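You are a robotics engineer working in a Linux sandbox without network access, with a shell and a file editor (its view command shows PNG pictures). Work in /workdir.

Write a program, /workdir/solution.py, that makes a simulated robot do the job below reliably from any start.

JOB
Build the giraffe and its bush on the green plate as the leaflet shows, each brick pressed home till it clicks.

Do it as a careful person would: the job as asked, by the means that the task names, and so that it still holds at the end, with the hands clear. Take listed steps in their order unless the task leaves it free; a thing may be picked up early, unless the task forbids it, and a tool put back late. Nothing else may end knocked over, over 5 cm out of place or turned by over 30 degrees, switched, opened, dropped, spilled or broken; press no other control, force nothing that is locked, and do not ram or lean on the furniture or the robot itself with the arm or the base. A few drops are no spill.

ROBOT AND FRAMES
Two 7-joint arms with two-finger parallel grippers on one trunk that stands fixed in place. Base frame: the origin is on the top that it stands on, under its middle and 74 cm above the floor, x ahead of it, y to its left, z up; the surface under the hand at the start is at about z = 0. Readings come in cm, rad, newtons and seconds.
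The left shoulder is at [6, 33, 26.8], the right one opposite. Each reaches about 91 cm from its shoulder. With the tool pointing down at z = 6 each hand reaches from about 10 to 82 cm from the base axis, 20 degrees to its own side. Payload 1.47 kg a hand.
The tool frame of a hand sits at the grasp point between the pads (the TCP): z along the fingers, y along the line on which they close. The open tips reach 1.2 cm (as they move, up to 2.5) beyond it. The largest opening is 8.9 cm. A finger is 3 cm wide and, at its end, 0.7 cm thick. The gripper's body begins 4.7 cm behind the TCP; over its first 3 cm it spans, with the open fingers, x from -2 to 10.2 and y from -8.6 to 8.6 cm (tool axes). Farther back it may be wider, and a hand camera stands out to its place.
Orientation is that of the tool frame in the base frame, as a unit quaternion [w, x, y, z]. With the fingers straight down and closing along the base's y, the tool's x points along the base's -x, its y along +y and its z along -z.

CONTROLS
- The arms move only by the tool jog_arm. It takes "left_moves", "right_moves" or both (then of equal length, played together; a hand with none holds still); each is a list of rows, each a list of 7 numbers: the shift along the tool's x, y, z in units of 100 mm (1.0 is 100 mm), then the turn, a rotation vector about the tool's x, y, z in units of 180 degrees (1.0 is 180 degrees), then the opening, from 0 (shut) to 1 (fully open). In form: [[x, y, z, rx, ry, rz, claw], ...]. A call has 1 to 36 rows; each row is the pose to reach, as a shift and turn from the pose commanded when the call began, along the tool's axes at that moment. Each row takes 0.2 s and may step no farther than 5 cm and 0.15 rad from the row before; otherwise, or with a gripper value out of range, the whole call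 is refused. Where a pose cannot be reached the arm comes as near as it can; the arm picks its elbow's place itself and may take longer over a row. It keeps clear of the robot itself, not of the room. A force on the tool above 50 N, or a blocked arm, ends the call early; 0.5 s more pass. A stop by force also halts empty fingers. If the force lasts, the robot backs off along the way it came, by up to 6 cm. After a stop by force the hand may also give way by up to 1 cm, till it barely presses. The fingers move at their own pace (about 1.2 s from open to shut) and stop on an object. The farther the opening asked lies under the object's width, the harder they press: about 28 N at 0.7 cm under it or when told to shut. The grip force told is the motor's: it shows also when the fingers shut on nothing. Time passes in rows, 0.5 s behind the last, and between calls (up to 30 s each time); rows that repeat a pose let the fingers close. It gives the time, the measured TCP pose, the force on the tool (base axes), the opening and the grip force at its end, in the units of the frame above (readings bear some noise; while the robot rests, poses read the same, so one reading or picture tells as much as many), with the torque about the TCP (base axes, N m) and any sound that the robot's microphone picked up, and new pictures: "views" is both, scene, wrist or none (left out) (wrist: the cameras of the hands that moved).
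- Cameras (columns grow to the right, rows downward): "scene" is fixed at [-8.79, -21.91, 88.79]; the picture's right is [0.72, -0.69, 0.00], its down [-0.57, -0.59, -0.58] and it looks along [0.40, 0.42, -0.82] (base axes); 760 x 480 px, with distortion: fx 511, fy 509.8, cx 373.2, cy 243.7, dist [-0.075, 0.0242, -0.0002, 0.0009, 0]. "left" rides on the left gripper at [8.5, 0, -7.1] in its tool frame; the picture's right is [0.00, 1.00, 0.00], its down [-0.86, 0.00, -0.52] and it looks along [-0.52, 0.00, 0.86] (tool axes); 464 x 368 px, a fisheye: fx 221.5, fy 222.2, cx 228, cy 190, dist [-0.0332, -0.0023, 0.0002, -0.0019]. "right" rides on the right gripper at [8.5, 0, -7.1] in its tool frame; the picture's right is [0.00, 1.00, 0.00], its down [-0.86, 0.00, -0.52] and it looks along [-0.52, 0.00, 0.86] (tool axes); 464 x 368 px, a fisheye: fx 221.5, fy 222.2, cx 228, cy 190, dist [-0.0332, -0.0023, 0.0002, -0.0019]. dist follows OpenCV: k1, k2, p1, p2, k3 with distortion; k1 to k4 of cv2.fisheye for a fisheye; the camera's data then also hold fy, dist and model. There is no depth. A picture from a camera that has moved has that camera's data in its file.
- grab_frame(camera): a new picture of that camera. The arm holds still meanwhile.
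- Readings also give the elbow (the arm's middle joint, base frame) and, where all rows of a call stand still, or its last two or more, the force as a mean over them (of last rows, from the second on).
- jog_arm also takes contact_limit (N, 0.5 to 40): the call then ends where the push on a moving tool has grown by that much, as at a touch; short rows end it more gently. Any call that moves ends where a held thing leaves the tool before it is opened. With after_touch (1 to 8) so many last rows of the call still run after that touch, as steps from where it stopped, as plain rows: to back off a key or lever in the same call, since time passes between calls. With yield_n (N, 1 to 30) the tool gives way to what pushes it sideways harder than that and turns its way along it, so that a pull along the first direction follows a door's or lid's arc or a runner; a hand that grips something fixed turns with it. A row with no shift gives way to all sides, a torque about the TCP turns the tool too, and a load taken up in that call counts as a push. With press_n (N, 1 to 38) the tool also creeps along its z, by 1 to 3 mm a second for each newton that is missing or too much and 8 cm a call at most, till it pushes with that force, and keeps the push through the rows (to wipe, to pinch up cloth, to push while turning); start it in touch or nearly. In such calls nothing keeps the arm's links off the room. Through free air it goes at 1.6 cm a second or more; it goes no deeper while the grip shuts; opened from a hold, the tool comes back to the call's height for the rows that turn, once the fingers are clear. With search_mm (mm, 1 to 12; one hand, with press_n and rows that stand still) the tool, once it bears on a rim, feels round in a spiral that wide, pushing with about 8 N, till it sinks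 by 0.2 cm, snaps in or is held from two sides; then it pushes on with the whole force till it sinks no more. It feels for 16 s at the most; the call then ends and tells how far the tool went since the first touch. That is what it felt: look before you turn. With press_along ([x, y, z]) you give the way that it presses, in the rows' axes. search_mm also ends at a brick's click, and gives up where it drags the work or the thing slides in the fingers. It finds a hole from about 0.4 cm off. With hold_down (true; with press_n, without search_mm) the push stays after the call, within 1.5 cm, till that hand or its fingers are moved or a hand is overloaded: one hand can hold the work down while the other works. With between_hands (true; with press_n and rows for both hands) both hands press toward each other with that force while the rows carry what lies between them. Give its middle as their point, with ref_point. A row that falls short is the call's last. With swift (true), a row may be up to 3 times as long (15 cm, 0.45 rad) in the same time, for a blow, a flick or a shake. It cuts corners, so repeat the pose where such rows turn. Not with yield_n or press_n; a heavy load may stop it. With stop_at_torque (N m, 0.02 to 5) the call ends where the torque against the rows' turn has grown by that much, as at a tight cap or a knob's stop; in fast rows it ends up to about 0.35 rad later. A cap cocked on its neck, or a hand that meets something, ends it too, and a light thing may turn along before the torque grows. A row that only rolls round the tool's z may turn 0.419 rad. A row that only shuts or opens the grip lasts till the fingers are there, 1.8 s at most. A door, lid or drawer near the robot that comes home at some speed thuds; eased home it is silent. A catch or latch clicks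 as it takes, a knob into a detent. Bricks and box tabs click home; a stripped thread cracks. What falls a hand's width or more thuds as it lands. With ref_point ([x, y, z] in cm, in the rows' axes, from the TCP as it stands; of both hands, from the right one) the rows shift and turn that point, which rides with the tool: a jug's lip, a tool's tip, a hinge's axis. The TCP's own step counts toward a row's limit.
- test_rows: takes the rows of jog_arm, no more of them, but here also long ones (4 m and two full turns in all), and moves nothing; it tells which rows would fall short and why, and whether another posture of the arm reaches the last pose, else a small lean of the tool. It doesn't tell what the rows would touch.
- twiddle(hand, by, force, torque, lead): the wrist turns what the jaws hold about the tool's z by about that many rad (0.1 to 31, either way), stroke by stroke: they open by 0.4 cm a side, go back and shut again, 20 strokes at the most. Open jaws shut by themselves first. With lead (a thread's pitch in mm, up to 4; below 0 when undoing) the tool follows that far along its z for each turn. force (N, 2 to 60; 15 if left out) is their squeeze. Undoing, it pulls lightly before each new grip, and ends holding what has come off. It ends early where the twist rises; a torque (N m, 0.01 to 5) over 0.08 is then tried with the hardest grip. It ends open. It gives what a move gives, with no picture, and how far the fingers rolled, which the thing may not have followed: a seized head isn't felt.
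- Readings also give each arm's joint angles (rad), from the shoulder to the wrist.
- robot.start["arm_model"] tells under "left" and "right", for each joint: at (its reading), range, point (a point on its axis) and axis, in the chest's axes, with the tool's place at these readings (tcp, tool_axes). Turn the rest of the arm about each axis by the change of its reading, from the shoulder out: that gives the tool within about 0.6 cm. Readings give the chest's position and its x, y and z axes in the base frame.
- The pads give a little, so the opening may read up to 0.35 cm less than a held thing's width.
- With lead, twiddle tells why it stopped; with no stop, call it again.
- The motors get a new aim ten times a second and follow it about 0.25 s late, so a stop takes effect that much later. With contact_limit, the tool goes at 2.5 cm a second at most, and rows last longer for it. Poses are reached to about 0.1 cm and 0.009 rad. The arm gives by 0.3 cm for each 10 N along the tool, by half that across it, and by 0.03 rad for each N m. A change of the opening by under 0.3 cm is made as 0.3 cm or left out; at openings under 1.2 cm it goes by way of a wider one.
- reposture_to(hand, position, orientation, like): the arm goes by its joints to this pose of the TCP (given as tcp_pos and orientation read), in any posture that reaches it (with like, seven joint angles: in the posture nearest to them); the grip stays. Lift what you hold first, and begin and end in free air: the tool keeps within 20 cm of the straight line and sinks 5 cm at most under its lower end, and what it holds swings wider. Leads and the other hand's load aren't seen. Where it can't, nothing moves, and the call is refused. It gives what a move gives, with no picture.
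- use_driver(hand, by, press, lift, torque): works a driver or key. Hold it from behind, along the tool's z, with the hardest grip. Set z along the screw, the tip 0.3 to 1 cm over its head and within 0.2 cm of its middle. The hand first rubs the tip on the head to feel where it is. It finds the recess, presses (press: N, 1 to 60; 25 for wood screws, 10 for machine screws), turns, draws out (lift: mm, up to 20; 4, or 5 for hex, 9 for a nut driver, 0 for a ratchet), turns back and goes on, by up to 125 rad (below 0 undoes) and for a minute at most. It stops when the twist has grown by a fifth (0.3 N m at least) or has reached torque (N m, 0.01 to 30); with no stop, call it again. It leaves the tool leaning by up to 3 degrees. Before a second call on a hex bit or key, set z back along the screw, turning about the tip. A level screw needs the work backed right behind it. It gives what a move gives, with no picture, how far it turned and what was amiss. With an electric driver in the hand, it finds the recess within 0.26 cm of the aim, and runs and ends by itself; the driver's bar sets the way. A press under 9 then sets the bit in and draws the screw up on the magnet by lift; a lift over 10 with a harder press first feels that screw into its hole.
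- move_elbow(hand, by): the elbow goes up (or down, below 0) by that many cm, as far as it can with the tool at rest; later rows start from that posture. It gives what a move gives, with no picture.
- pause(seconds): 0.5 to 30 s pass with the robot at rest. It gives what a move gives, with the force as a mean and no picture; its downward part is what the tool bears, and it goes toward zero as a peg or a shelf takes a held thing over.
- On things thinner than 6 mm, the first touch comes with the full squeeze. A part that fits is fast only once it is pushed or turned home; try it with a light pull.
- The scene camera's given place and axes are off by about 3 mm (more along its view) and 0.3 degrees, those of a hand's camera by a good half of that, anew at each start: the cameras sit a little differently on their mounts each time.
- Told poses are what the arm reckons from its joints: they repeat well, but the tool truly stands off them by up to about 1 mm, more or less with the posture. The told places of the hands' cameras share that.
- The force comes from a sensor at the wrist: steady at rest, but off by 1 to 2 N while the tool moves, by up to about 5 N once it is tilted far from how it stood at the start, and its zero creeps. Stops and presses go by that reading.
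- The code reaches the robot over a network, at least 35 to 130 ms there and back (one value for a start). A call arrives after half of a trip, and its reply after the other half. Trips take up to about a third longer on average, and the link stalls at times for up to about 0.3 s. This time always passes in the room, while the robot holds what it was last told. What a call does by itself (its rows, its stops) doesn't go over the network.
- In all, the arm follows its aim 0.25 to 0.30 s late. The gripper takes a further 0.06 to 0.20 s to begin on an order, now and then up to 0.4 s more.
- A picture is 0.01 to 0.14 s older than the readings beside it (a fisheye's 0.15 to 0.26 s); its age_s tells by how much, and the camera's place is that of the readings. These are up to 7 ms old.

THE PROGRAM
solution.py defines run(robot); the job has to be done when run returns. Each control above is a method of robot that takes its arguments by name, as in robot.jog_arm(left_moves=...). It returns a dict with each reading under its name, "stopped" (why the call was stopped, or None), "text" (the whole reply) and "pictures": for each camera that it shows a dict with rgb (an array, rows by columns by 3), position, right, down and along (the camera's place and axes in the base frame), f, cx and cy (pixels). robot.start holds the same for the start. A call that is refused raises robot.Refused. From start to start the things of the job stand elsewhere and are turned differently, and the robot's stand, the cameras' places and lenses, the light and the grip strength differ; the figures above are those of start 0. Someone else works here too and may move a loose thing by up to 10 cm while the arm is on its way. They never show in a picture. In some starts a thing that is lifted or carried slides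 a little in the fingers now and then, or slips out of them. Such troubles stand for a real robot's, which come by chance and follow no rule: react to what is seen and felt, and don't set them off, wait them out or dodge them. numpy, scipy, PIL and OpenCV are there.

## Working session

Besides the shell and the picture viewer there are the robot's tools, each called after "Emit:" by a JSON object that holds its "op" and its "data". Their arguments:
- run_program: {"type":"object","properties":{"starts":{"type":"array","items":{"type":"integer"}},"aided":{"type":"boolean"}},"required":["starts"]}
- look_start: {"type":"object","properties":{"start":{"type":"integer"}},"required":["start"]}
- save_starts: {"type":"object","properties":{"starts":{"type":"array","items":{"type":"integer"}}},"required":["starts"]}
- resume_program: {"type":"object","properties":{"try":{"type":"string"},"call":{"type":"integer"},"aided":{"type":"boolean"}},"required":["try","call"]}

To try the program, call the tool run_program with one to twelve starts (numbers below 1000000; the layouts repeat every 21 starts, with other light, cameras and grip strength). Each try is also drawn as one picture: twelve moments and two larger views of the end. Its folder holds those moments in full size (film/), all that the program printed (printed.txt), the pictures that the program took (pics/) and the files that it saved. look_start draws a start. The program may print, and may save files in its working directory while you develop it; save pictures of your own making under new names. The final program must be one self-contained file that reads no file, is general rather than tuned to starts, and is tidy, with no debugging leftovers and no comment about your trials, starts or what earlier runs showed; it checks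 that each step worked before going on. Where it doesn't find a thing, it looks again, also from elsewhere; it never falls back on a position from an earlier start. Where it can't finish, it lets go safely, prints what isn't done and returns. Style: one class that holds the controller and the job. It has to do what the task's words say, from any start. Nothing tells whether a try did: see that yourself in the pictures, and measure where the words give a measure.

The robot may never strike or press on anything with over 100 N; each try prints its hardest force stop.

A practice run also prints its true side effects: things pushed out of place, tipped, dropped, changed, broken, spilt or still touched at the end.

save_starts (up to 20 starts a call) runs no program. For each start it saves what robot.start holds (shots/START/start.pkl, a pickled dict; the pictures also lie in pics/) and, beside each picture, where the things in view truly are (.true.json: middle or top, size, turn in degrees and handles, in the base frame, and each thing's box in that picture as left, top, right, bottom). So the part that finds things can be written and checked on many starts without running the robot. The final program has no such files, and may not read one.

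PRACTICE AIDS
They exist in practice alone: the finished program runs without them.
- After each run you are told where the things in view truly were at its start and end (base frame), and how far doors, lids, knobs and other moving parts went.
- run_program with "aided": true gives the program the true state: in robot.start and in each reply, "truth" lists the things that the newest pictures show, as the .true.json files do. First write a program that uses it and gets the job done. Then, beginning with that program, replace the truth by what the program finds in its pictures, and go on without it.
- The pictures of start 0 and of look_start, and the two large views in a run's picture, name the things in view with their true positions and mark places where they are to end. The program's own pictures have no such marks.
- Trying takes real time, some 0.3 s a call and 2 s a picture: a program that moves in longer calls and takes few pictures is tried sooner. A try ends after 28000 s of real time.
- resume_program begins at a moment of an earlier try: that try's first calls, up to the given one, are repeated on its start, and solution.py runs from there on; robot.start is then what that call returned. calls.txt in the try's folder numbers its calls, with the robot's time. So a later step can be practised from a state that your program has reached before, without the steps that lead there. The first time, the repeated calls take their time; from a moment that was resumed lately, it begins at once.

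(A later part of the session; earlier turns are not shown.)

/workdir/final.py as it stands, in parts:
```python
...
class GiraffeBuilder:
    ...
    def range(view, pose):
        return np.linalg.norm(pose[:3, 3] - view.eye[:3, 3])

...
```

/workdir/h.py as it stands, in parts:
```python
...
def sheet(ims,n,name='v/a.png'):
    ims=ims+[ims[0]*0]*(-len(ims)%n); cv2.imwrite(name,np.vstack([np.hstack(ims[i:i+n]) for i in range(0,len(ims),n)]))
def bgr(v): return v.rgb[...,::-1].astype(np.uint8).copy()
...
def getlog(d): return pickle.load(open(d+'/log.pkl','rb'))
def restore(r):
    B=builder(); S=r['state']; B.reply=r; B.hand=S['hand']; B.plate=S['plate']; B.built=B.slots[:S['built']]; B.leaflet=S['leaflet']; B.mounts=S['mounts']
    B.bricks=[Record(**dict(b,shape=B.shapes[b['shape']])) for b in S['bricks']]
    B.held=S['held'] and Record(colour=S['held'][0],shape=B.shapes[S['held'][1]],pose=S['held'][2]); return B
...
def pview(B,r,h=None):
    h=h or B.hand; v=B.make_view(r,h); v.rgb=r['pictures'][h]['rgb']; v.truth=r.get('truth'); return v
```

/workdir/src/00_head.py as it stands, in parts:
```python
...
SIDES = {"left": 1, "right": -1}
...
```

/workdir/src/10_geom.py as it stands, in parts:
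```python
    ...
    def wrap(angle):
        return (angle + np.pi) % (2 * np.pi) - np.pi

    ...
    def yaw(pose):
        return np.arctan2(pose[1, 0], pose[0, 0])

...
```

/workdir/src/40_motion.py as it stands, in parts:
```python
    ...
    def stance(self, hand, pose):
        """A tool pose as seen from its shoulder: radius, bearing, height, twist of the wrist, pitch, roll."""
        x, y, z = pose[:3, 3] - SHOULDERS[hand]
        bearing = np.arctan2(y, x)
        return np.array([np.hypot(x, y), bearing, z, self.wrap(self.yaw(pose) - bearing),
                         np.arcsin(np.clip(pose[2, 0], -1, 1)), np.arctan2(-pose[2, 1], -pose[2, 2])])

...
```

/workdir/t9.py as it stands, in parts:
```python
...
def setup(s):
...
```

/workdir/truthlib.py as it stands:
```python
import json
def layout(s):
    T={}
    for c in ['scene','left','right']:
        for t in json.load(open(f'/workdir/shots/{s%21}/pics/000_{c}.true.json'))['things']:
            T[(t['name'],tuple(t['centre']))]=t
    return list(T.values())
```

Emit:
{"op": "run_program", "data": {"starts": [20,3,12,9], "aided": true}}

```text
start 20: the program ran to its end; ended at 566 s after 396 calls; force stops 0; side effects: giraffe is still touched; picture: runs/020_start20/film.png
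truly, at the start (base frame, cm): green base plate middle [29.4, 20.5, 0.5], turned 116.0 degrees; brown two-by-two brick middle [17.2, 33.3, 1.2], turned -123.0 degrees; brown two-by-two brick middle [23.2, 39.4, 1.2], turned 33.0 degrees; light green round brick middle [23.3, 32.4, 1.2], turned 177.0 degrees; yellow two-by-two brick middle [34.3, 33.4, 1.2], turned -38.0 degrees; yellow two-by-two brick middle [38.6, 50.2, 1.2], turned -177.0 degrees; yellow two-by-six brick middle [18.5, -3.0, 1.2], turned 111.0 degrees; yellow two-by-two sloped brick middle [36.2, 41.7, 1.2], turned 7.0 degrees; orange two-by-two brick middle [30.8, 49.3, 1.2], turned 174.0 degrees; yellow two-by-two brick middle [15.8, 47.9, 1.2], turned -91.0 degrees; yellow two-by-two sloped brick middle [12.1, 40.1, 1.2], turned -81.0 degrees; orange two-by-two brick middle [23.6, 45.3, 1.2], turned -45.0 degrees; yellow two-by-two brick middle [22.9, 54.5, 1.2], turned -149.0 degrees; orange two-by-two brick middle [8.8, 49.2, 1.2], turned 45.0 degrees; yellow two-by-three brick middle [10.4, -1.5, 1.2], turned -3.0 degrees; yellow two-by-three sloped brick middle [25.5, -9.7, 1.2], turned 103.0 degrees
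truly, at the end (base frame, cm): green base plate middle [29.4, 20.5, 0.5], turned 116.0 degrees; brown two-by-two brick middle [17.2, 33.3, 1.2], turned -123.0 degrees; brown two-by-two brick middle [27.8, 28.6, 1.6], turned 37.0 degrees; light green round brick middle [26.4, 43.6, 1.6], turned -26.0 degrees; yellow two-by-two brick middle [34.3, 33.4, 1.2], turned -38.0 degrees; yellow two-by-two brick middle [38.6, 50.2, 1.2], turned -177.0 degrees; yellow two-by-six brick middle [16.5, -3.8, 1.2], turned 110.0 degrees; yellow two-by-two sloped brick middle [19.4, 7.8, 1.6], turned -75.0 degrees; orange two-by-two brick middle [20.9, 30.3, 1.2], turned 133.0 degrees; yellow two-by-two brick middle [15.8, 47.9, 1.2], turned -91.0 degrees; yellow two-by-two sloped brick middle [12.1, 40.1, 1.2], turned -81.0 degrees; orange two-by-two brick middle [23.4, 45.5, 1.2], turned -43.0 degrees; yellow two-by-two brick middle [29.9, 3.6, 1.2], turned 143.0 degrees; orange two-by-two brick middle [8.8, 49.2, 1.2], turned 45.0 degrees; yellow two-by-three brick middle [28.0, 52.8, 1.2], turned 127.0 degrees; yellow two-by-three sloped brick middle [20.4, -4.6, 2.2], turned 15.0 degrees
finger d 0.85 0 real d 0.77 tip height 1.5 stop True [-0.4, 0.0, 0.3]
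finger d 1.0 0 real d 0.94 tip height 1.42 stop True [0.3, 0.1, 0.2]
finger d 1.2 0 real d 1.18 tip height 1.13 stop True [0.1, 0.0, 0.5]
finger d 1.4 0 real d 1.38 tip height 0.34 stop False [-0.2, 0.0, 0.2]
finger d 1.6 0 real d 1.61 tip height 0.36 stop False [-0.1, -0.4, 0.2]
finger d 1.9 0 real d 1.88 tip height 0.32 stop False [0.1, -0.1, 0.0]
finger d 2.3 0 real d 2.31 tip height 0.3 stop False [0.1, -0.2, 0.2]
finger d 2.8 0 real d 2.77 tip height 0.36 stop False [0.3, -0.3, -0.2]
finger d 1.2 -15 real d 1.22 tip height 1.15 stop True [0.4, -0.2, 0.6]
0 yellow 2x2 True 1.5 0.0 [29.  3.] ('yellow two-by-two brick', [29.9, 3.6, 1.2], [3.2, 3.2, 2.3], [0.0, 2.3])
1 brown 1x1 round True -1.5 0.0 [13. 10.] ('brown round brick', [13.3, 9.8, 0.8], [1.6, 1.6, 2.3], [-0.2, 1.8])
2 yellow 2x2 slope True -1.5 0.0 [21.  9.] ('yellow two-by-two sloped brick', [19.4, 7.8, 1.6], [3.2, 3.2, 2.3], [0.0, 3.2])
3 lime 2x2 round True 2.4 0.6 [36. 42.] None
4 yellow 2x3 slope True -2.4 -0.6 [27. -3.] ('yellow two-by-three sloped brick', [22.5, -3.8, 2.2], [4.8, 3.2, 2.3], [0.0, 4.5])
5 orange 2x2 True 2.4 -0.6 [26.36 22.79] None
6 yellow 2x3 True -1.5 0.0 [30. 50.] None
7 brown 2x2 True 2.4 0.6 [30. 41.] None
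ERR yellow 2x6 RuntimeError("the left hand did not get through: stopped in row 4 (left hand): the force on the tool changed by as much as was asked; the commanded po
9 brown 1x1 round True 2.4 -0.6 [29.55 17.61] ('brown round brick', [33.9, 18.5, 1.8], [1.6, 1.6, 2.3], [0.8, 2.7])
skip yellow 2x2 slope
ERR orange 2x2 RuntimeError("the left hand did not get through: stopped in row 3 (left hand): the force on the tool changed by as much as was asked; the commanded po

start 3: the program crashed; ended at 41 s after 13 calls; force stops 0; side effects: none; picture: runs/020_start3/film.png
truly, at the start (base frame, cm): green base plate middle [27.6, 20.7, 0.5], turned -99.0 degrees; brown two-by-two brick middle [16.3, 49.8, 1.2], turned 158.0 degrees; brown two-by-two brick middle [30.4, 38.9, 1.2], turned 139.0 degrees; light green round brick middle [30.0, 33.2, 1.2], turned -171.0 degrees; yellow two-by-two brick middle [41.5, 32.4, 1.2], turned 115.0 degrees; yellow two-by-two brick middle [41.5, 48.6, 1.2], turned -165.0 degrees; yellow two-by-six brick middle [27.1, -4.0, 1.2], turned -174.0 degrees; yellow two-by-two sloped brick middle [42.1, 41.4, 1.2], turned -100.0 degrees; orange two-by-two brick middle [34.2, 46.2, 1.2], turned 159.0 degrees; yellow two-by-two brick middle [22.4, 50.2, 1.2], turned -97.0 degrees; yellow two-by-two sloped brick middle [19.8, 40.8, 1.2], turned 127.0 degrees; orange two-by-two brick middle [24.0, 56.0, 1.2], turned -50.0 degrees; yellow two-by-two brick middle [28.8, 48.5, 1.2], turned -99.0 degrees; orange two-by-two brick middle [24.2, 34.3, 1.2], turned -157.0 degrees; yellow two-by-three brick middle [15.7, -0.6, 1.2], turned 77.0 degrees; yellow two-by-three sloped brick middle [31.2, 5.8, 1.2], turned 19.0 degrees
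truly, at the end (base frame, cm): green base plate middle [27.6, 20.7, 0.5], turned -99.0 degrees; brown two-by-two brick middle [16.3, 49.8, 1.2], turned 158.0 degrees; brown two-by-two brick middle [30.4, 38.9, 1.2], turned 139.0 degrees; light green round brick middle [30.0, 33.2, 1.2], turned -171.0 degrees; yellow two-by-two brick middle [41.5, 32.4, 1.2], turned 115.0 degrees; yellow two-by-two brick middle [41.5, 48.6, 1.2], turned -165.0 degrees; yellow two-by-six brick middle [27.1, -4.0, 1.2], turned -174.0 degrees; yellow two-by-two sloped brick middle [42.1, 41.4, 1.2], turned -100.0 degrees; orange two-by-two brick middle [34.2, 46.2, 1.2], turned 159.0 degrees; yellow two-by-two brick middle [22.4, 50.2, 1.2], turned -97.0 degrees; yellow two-by-two sloped brick middle [19.8, 40.8, 1.2], turned 127.0 degrees; orange two-by-two brick middle [24.0, 56.0, 1.2], turned -50.0 degrees; yellow two-by-two brick middle [28.8, 48.5, 1.2], turned -99.0 degrees; orange two-by-two brick middle [24.2, 34.3, 1.2], turned -157.0 degrees; yellow two-by-three brick middle [15.7, -0.6, 1.2], turned 77.0 degrees; yellow two-by-three sloped brick middle [31.2, 5.8, 1.2], turned 19.0 degrees
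Traceback (most recent call last):
  File "solution.py", line 1393, in run
    B.go(B.raised(g,2.6)); B.jog(h,B.straight(B.aims[h],B.raised(g,-0.3 if pitch==0 else 0),0.12),contact_limit=3)
    ~~~~^^^^^^^^^^^^^^^^^
  File "solution.py", line 704, in go
    self.move(self.hand, self.straight(self.aims[self.hand], goal, step), **options)
    ~~~~~~~~~^^^^^^^^^^^^^^^^^^^^^^^^^^^^^^^^^^^^^^^^^^^^^^^^^^^^^^^^^^^^^^^^^^^^^^^
  File "solution.py", line 696, in move
    raise RuntimeError(f"the {hand} hand did not get through: {self.reply['stopped'] or 'out of reach'}")
RuntimeError: the left hand did not get through: out of reach

start 12: the program ran to its end; ended at 625 s after 489 calls; force stops 0; side effects: none; picture: runs/020_start12/film.png
truly, at the start (base frame, cm): green base plate middle [25.1, 14.1, 0.5], turned 114.0 degrees; brown two-by-two brick middle [9.2, 50.1, 1.2], turned -23.0 degrees; brown two-by-two brick middle [24.7, 41.5, 1.2], turned -178.0 degrees; light green round brick middle [22.6, 33.2, 1.2], turned -39.0 degrees; yellow two-by-two brick middle [35.9, 35.1, 1.2], turned 157.0 degrees; yellow two-by-two brick middle [34.4, 49.9, 1.2], turned -132.0 degrees; yellow two-by-six brick middle [21.1, -15.0, 1.2], turned -39.0 degrees; yellow two-by-two sloped brick middle [29.7, 31.3, 1.2], turned -105.0 degrees; orange two-by-two brick middle [33.6, 42.1, 1.2], turned -104.0 degrees; yellow two-by-two brick middle [16.9, 50.9, 1.2], turned -76.0 degrees; yellow two-by-two sloped brick middle [18.1, 39.7, 1.2], turned -149.0 degrees; orange two-by-two brick middle [14.6, 57.2, 1.2], turned -121.0 degrees; yellow two-by-two brick middle [23.4, 56.4, 1.2], turned 168.0 degrees; orange two-by-two brick middle [15.4, 32.6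, 1.2], turned -126.0 degrees; yellow two-by-three brick middle [11.5, 4.6, 1.2], turned 138.0 degrees; yellow two-by-three sloped brick middle [26.4, 1.3, 1.2], turned -15.0 degrees
truly, at the end (base frame, cm): 
0 yellow 2x2 True -1.5 -0.6 [17. -3.] ('yellow two-by-two brick', [20.6, 4.5, 1.7], [3.2, 3.2, 2.3], [-0.3, 3.7])
1 brown 1x1 round True -1.5 0.6 [17. -3.] None
2 yellow 2x2 slope True -1.5 0.0 [23. -6.] ('yellow two-by-two sloped brick', [29.6, -8.3, 1.2], [3.2, 3.2, 2.3], [0.0, 2.3])
3 lime 2x2 round True -1.5 0.6 [23. -6.] None
4 yellow 2x3 slope True -1.5 0.6 [26.  0.] None
5 orange 2x2 True -1.5 0.6 [24.95 11.37] None
skip yellow 2x3
7 brown 2x2 True -1.5 -0.6 [29. 40.] None
8 yellow 2x6 False -2.4 -0.6 [ 21. -12.] None
9 brown 1x1 round True -1.5 0.0 [27.66 11.74] None
10 yellow 2x2 slope False -2.4 0.6 [26.69 12.54] None
11 orange 2x2 True -1.5 0.0 [34. 25.] None

start 9: the program ran to its end; ended at 419 s after 317 calls; force stops 0; side effects: none; picture: runs/020_start9/film.png
truly, at the start (base frame, cm): green base plate middle [29.0, 17.2, 0.5], turned -104.0 degrees; brown two-by-two brick middle [8.1, 42.1, 1.2], turned 16.0 degrees; brown two-by-two brick middle [23.4, 45.7, 1.2], turned 107.0 degrees; light green round brick middle [24.0, 34.5, 1.2], turned 178.0 degrees; yellow two-by-two brick middle [29.7, 36.8, 1.2], turned 19.0 degrees; yellow two-by-two brick middle [36.0, 48.8, 1.2], turned 165.0 degrees; yellow two-by-six brick middle [18.1, -7.5, 1.2], turned 135.0 degrees; yellow two-by-two sloped brick middle [36.5, 41.1, 1.2], turned -109.0 degrees; orange two-by-two brick middle [30.1, 48.8, 1.2], turned -175.0 degrees; yellow two-by-two brick middle [17.3, 50.2, 1.2], turned -105.0 degrees; yellow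 two-by-two sloped brick middle [15.6, 34.2, 1.2], turned -121.0 degrees; orange two-by-two brick middle [23.4, 39.9, 1.2], turned -94.0 degrees; yellow two-by-two brick middle [23.7, 55.3, 1.2], turned 169.0 degrees; orange two-by-two brick middle [9.6, 52.8, 1.2], turned -146.0 degrees; yellow two-by-three brick middle [8.2, 5.6, 1.2], turned -58.0 degrees; yellow two-by-three sloped brick middle [23.2, 2.8, 1.2], turned -164.0 degrees
truly, at the end (base frame, cm): green base plate middle [29.0, 17.2, 0.5], turned -104.0 degrees; brown two-by-two brick middle [8.1, 42.1, 1.2], turned 16.0 degrees; brown two-by-two brick middle [19.0, 46.8, 1.2], turned 129.0 degrees; light green round brick middle [23.2, 12.4, 1.6], turned 28.0 degrees; yellow two-by-two brick middle [29.7, 36.8, 1.2], turned 19.0 degrees; yellow two-by-two brick middle [36.0, 48.8, 1.2], turned 165.0 degrees; yellow two-by-six brick middle [14.3, -3.3, 1.2], turned -5.0 degrees; yellow two-by-two sloped brick middle [35.7, 32.8, 1.2], turned -109.0 degrees; orange two-by-two brick middle [26.3, 22.1, 2.2], turned 173.0 degrees; yellow two-by-two brick middle [17.2, 50.3, 1.2], turned -105.0 degrees; yellow two-by-two sloped brick middle [15.6, 34.2, 1.2], turned -121.0 degrees; orange two-by-two brick middle [22.6, 2.8, 1.6], turned 106.0 degrees; yellow two-by-two brick middle [12.5, 7.8, 1.2], turned -44.0 degrees; orange two-by-two brick middle [9.6, 52.8, 1.2], turned -146.0 degrees; yellow two-by-three brick middle [8.2, 5.6, 1.2], turned -58.0 degrees; yellow two-by-three sloped brick middle [24.7, 7.1, 0.6], turned -154.0 degrees
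0 yellow 2x2 True -1.5 0.0 [16. 10.] ('yellow two-by-two brick', [12.5, 7.8, 1.2], [3.2, 3.2, 2.3], [0.0, 2.3])
1 brown 1x1 round True 1.5 -0.6 [34. 30.] None
ERR yellow 2x2 slope RuntimeError("the fingers did not close on the brick's sides")
3 lime 2x2 round True -1.5 0.0 [18.  9.] ('light green round brick', [23.3, 12.3, 1.7], [3.2, 3.2, 2.3], [-0.1, 3.5])
4 yellow 2x3 slope True -2.4 -0.6 [24.  2.] ('yellow two-by-three sloped brick', [24.7, 7.1, 0.6], [4.8, 3.2, 2.3], [-1.5, 2.6])
5 orange 2x2 True 1.5 0.6 [27.38 19.9 ] ('orange two-by-two brick', [26.3, 22.1, 2.2], [3.2, 3.2, 2.3], [1.1, 3.4])
skip yellow 2x3
7 brown 2x2 True 1.5 0.6 [27. 52.] None
8 yellow 2x6 True -1.5 -0.6 [18. -5.] ('yellow two-by-six brick', [14.3, -3.3, 1.2], [9.6, 3.2, 2.3], [0.0, 2.3])
9 brown 1x1 round True 1.5 0.6 [30.12 15.35] None
skip yellow 2x2 slope
11 orange 2x2 True -1.5 0.0 [22. -1.] ('orange two-by-two brick', [22.6, 2.8, 1.6], [3.2, 3.2, 2.3], [0.0, 3.2])
```

```bash
cd /workdir; cat > t16.py <<'E'
from h import *
ims=[]
for s in (20,12,9):
    L=getlog(f'runs/020_start{s}')
    for r in L:
        if isinstance(r['tag'][2],str): continue
        B=restore(r); v=pview(B,r)
        im=bgr(v)[40:280,112:352].copy(); im=cv2.resize(im,(200,200),interpolation=cv2.INTER_AREA)
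        cv2.putText(im,f"{s}:{r['n']} {r['tag'][0][:2]} {r['tag'][1]}",(2,12),0,0.4,(255,0,255),1)
        ims.append(im)
print(len(ims)); sheet(ims[::2],7)
E
python t16.py
```

```text
54
```

View /workdir/v/a.png

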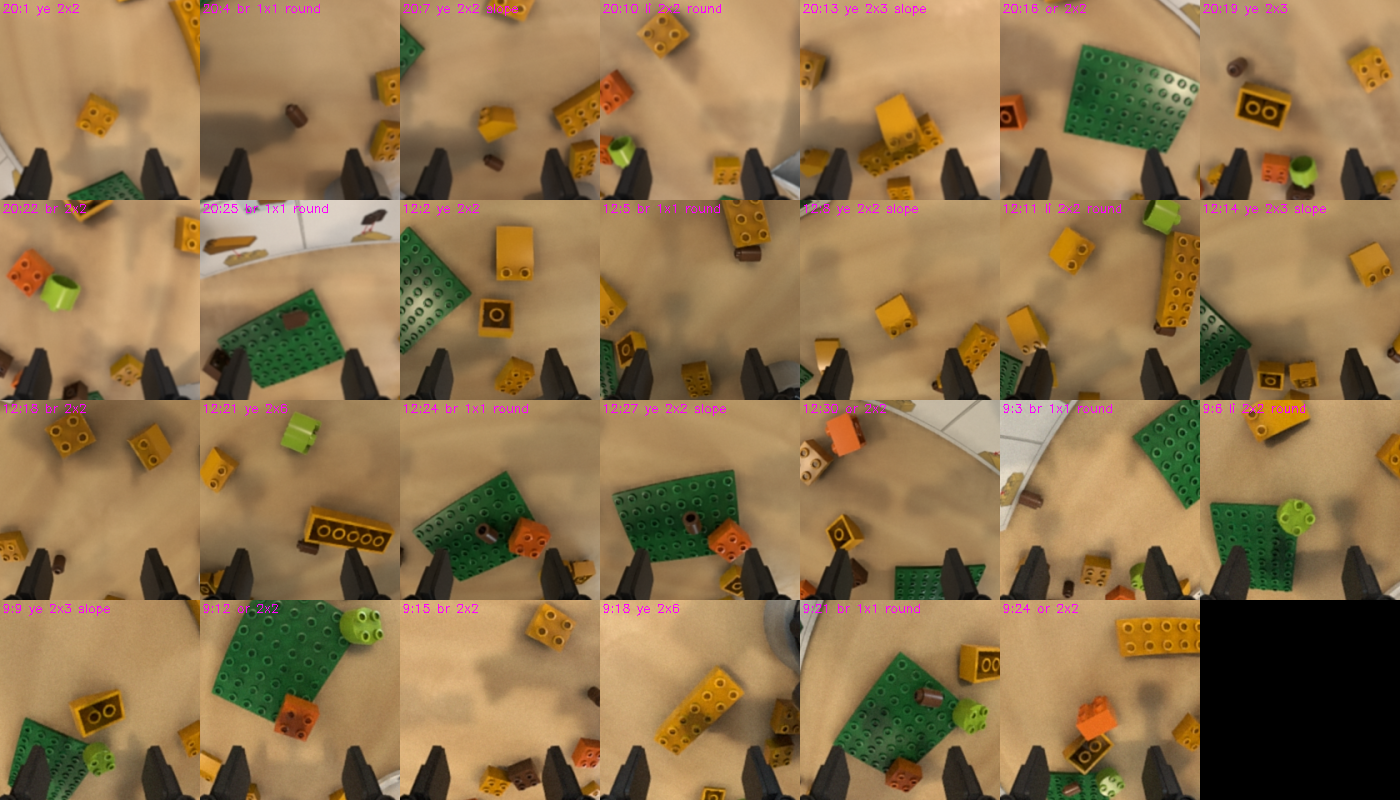

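```bash
cd /workdir; ls runs | tr '\n' ' '; echo; grep -H -E "left the tool|slipped|thud|slid in" runs/01[4-9]*/trace.txt | cut -c1-230
```

```text
003_start19 004_start3 005_start1 006_start1 007_start1 008_start19 008_start20 008_start5 008_start8 009_start5 010_start5 011_start5 012_start5 013_start5 014_start5 015_start12 015_start5 016_start10 016_start12 016_start17 016_start5 017_start12 018_start12 019_start10 019_start12 019_start17 019_start20 019_start3 019_start9 020_start12 020_start20 020_start3 020_start9 
runs/015_start12/trace.txt:  #211 t310.6 stopped in row 6 (left hand): the held thing left the tool; the commanded pose is now the measured one [] [26.99 -1.47 11.72] F [0.2, -0.7, 0.0] gap 0.0
runs/015_start12/trace.txt:!! #211 move: RuntimeError('the brick has slipped out of the fingers')
runs/016_start5/trace.txt:  #780 t1078.2 None ['heard: thud'] [29.15 15.83 21.28] F [0.0, 0.0, 0.2] gap 2.37
runs/016_start5/trace.txt:!! #800 tamp: RuntimeError('the brick has slipped out of the fingers')
runs/019_start10/trace.txt:  #37 t72.2 stopped in row 6 (right hand): the held thing left the tool; the commanded pose is now the measured one [] [ 28.04 -12.     9.39] F [0.0, 0.1, -0.3] gap 0.0
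runs/019_start10/trace.txt:!! #37 jog: RuntimeError('the brick has slipped out of the fingers')
runs/019_start10/trace.txt:!! #341 fit_held: RuntimeError('the brick has slid in the fingers')
runs/019_start10/trace.txt:!! #454 fit_held: RuntimeError('the brick has slid in the fingers')
runs/019_start10/trace.txt:!! #476 fit_held: RuntimeError('the brick has slid in the fingers')
runs/019_start10/trace.txt:!! #494 fit_held: RuntimeError('the brick has slid in the fingers')
runs/019_start10/trace.txt:!! #511 fit_held: RuntimeError('the brick has slid in the fingers')
runs/019_start12/trace.txt:!! #134 fit_held: RuntimeError('the brick has slid in the fingers')
runs/019_start12/trace.txt:!! #398 fit_held: RuntimeError('the brick has slid in the fingers')
runs/019_start12/trace.txt:!! #419 fit_held: RuntimeError('the brick has slid in the fingers')
runs/019_start12/trace.txt:!! #572 fit_held: RuntimeError('the brick has slid in the fingers')
runs/019_start12/trace.txt:!! #593 fit_held: RuntimeError('the brick has slid in the fingers')
runs/019_start12/trace.txt:  #672 t988.5 stopped in row 11 (left hand): the held thing left the tool; the commanded pose is now the measured one ['heard: thud'] [35.7  23.99 25.29] F [0.4, -0.7, 0.5] gap 0.0
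runs/019_start12/trace.txt:!! #672 jog: RuntimeError('the brick has slipped out of the fingers')
runs/019_start12/trace.txt:  #673 t989.2 stopped in row 1 (left hand): the held thing left the tool; the commanded pose is now the measured one [] [35.64 24.02 26.57] F [0.4, -0.9, 0.4] gap 0.0
runs/019_start12/trace.txt:!! #673 move: RuntimeError('the left hand did not get through: stopped in row 1 (left hand): the held thing left the tool; the commanded pose is now the measured one')
runs/019_start17/trace.txt:!! #297 jog: RuntimeError('the brick has slipped out of the fingers')
runs/019_start17/trace.txt:  #310 t463.1 stopped in row 2 (left hand): the held thing left the tool; the commanded pose is now the measured one [] [16.45 32.2   4.51] F [0.4, 0.5, -0.1] gap 0.0
runs/019_start17/trace.txt:!! #310 jog: RuntimeError('the brick has slipped out of the fingers')
runs/019_start17/trace.txt:  #323 t480.6 stopped in row 2 (left hand): the held thing left the tool; the commanded pose is now the measured one [] [16.03 30.93  4.56] F [0.4, 0.2, 0.4] gap 0.0
runs/019_start17/trace.txt:!! #323 jog: RuntimeError('the brick has slipped out of the fingers')
runs/019_start20/trace.txt:!! #432 fit_held: RuntimeError('the brick has slid in the fingers')
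runs/019_start20/trace.txt:  #621 t936.9 stopped in row 4 (left hand): the held thing left the tool; the commanded pose is now the measured one [] [31.96  5.99  9.59] F [-0.1, 0.0, -0.4] gap 0.0
runs/019_start20/trace.txt:!! #621 jog: RuntimeError('the brick has slipped out of the fingers')
runs/019_start20/trace.txt:  #662 t1001.5 stopped in row 4 (left hand): the held thing left the tool; the commanded pose is now the measured one ['heard: thud'] [26.92 16.95 25.26] F [-0.4, 0.2, 0.3] gap 0.0
runs/019_start20/trace.txt:!! #662 jog: RuntimeError('the brick has slipped out of the fingers')
```

```bash
cd /workdir; cat > t17.py <<'E'
from t9 import *
for s in range(21):
    B=setup(s); out=[]
    for b in B.bricks:
        h=min(SIDES,key=lambda h:B.stance(h,b.pose)[0]); r,be=B.stance(h,b.pose)[:2]
        if r<14.5: out.append(f'{b.colour[0]}{b.shape.name} r{r:.1f} b{np.degrees(be):.0f} rel{np.degrees(B.wrap(B.yaw(b.pose)-be)):.0f}')
    print(s,' | '.join(out))
E
python t17.py; cut -c1-200 runs/019_start17/trace.txt | sed -n '/#28[0-9]/,$p' | head -30
```

```text
0 b2x2 r10.4 b-1 rel-39
1 o2x2 r9.5 b9 rel-85
2 o2x2 r10.9 b43 rel-77
3 
4 y2x2 slope r12.3 b-5 rel-161 | o2x2 r11.5 b55 rel176
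5 
6 y2x2 slope r12.1 b-27 rel171 | o2x2 r10.4 b32 rel107
7 y2x2 slope r10.6 b42 rel156 | o2x2 r10.2 b-6 rel-165
8 b2x2 r13.8 b48 rel-57 | y2x2 slope r8.8 b63 rel16 | o2x2 r11.4 b14 rel-91
9 b2x2 r9.3 b77 rel-61 | y2x2 slope r9.7 b7 rel-128
10 y2x3 r10.3 b-25 rel-28
11 b2x2 r9.9 b12 rel-151
12 y2x2 slope r13.8 b29 rel-178 | o2x2 r9.4 b-2 rel-124
13 b2x2 r11.7 b25 rel107
14 y2x2 slope r10.5 b-1 rel113
15 b2x2 r12.5 b36 rel148 | o2x2 r13.9 b77 rel153
16 y2x2 slope r13.1 b-18 rel-21
17 b2x2 r9.3 b52 rel-93 | y2x2 slope r9.9 b3 rel-46
18 y2x2 slope r9.7 b11 rel-80
19 y2x3 r11.7 b-74 rel-169
20 b2x2 r11.2 b2 rel-125 | y2x2 slope r9.4 b49 rel-130
  #280 t420.3 stopped in row 2 (left hand): the force on the tool passed its limit at 50 N (the readings are from after the  [] [17.9  33.13  3.7 ] F [0.3, 0.3, -0.1] gap 0.0
!! #282 take: RuntimeError("the fingers did not close on the brick's sides")
  #282 RECOVER
#283 t426.3 cpu16 STEP 9 yellow 2x2 slope
  #283 plan left 2x2 slope [14.81 32.65] m2.00 rg21 r10 psi-17 p-25 gap5.7 cost31.7 ROUGH
  #287 plan left 2x2 slope [14.78 32.68] m1.95 rg19 r10 psi-17 p-25 gap5.7 cost28.5 ROUGH
!! #289 move: RuntimeError('the left hand did not get through: out of reach')
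  #289 RECOVER
#290 t434.3 cpu17 STEP 9 yellow 2x2 slope
  #290 plan left 2x2 slope [14.8  32.66] m1.92 rg21 r10 psi-17 p-25 gap5.7 cost31.5 ROUGH
!! #292 move: RuntimeError('the left hand did not get through: out of reach')
  #292 RECOVER
#293 t439.2 cpu17 STEP 9 yellow 2x2 slope
  #293 plan left 2x2 slope [14.8  32.67] m1.93 rg21 r10 psi-17 p-25 gap5.7 cost31.5 ROUGH
  #297 t445.4 stopped in row 2 (left hand): the force on the tool passed its limit at 50 N (the readings are from after the  [] [16.46 31.98  3.63] F [0.3, -0.9, 3.4] gap 0.0
!! #297 jog: RuntimeError('the brick has slipped out of the fingers')
  #297 RECOVER
#298 t447.1 cpu17 STEP 9 yellow 2x2 slope
  #298 look_at [14.23 32.38  0.  ] (30,)
  #302 plan left 2x2 slope [14.23 32.38] m1.97 rg20 r10 psi0 p-25 gap5.6 cost29.7 ROUGH
  #306 plan left 2x2 slope [14.24 32.35] m1.90 rg19 r10 psi0 p-25 gap5.6 cost26.3 ROUGH
  #310 t463.1 stopped in row 2 (left hand): the held thing left the tool; the commanded pose is now the measured one [] [16.45 32.2   4.51] F [0.4, 0.5, -0.1] gap 0.0
!! #310 jog: RuntimeError('the brick has slipped out of the fingers')
  #310 RECOVER
#311 t464.9 cpu19 STEP 9 yellow 2x2 slope
  #311 look_at [13.85 31.4   0.  ] (30,)
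  #315 plan left 2x2 slope [13.85 31.4 ] m1.91 rg21 r10 psi-0 p-25 gap5.3 cost28.9 ROUGH
  #319 plan left 2x2 slope [13.88 31.39] m1.97 rg19 r10 psi0 p-25 gap5.3 cost25.4 ROUGH
  #323 t480.6 stopped in row 2 (left hand): the held thing left the tool; the commanded pose is now the measured one [] [16.03 30.93  4.56] F [0.4, 0.2, 0.4] gap 0.0
!! #323 jog: RuntimeError('the brick has slipped out of the fingers')
```

```bash
cd /workdir; cat > t18.py <<'E'
from h import *
Ls={s:getlog(f'runs/020_start{s}') for s in (20,12,9)}
def crop(s,n,x,y,w=70,g=1.0):
    r=Ls[s][n]; im=r['pictures']['left']['rgb'][...,::-1].astype(np.uint8); cx,cy=112+x*1.2,40+y*1.2
    k=280/w; M=np.array([[k,0,140-k*cx],[0,k,140-k*cy]]); im=cv2.warpAffine(im,M,(280,280),flags=cv2.INTER_CUBIC)
    im=np.uint8(255*(im/255.)**g); cv2.putText(im,f'{s}:{n}',(2,14),0,0.5,(255,0,255),1); return im
sheet([crop(20,4,96,116,45,.6),crop(20,25,95,120,45,.6),crop(12,24,86,132,45,.6),crop(12,27,93,122,45,.6),crop(9,21,128,96,45,.6),crop(20,19,37,66,45,.6),crop(12,5,147,54,45,.6),crop(9,3,32,97,45,.6),
 crop(20,7,96,122),crop(20,22,60,92),crop(12,2,96,116),crop(12,21,100,32),crop(9,9,98,112),crop(20,19,63,105,90),crop(9,24,95,120,90)],5)
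E
python t18.py
```

```text
(no output)
```

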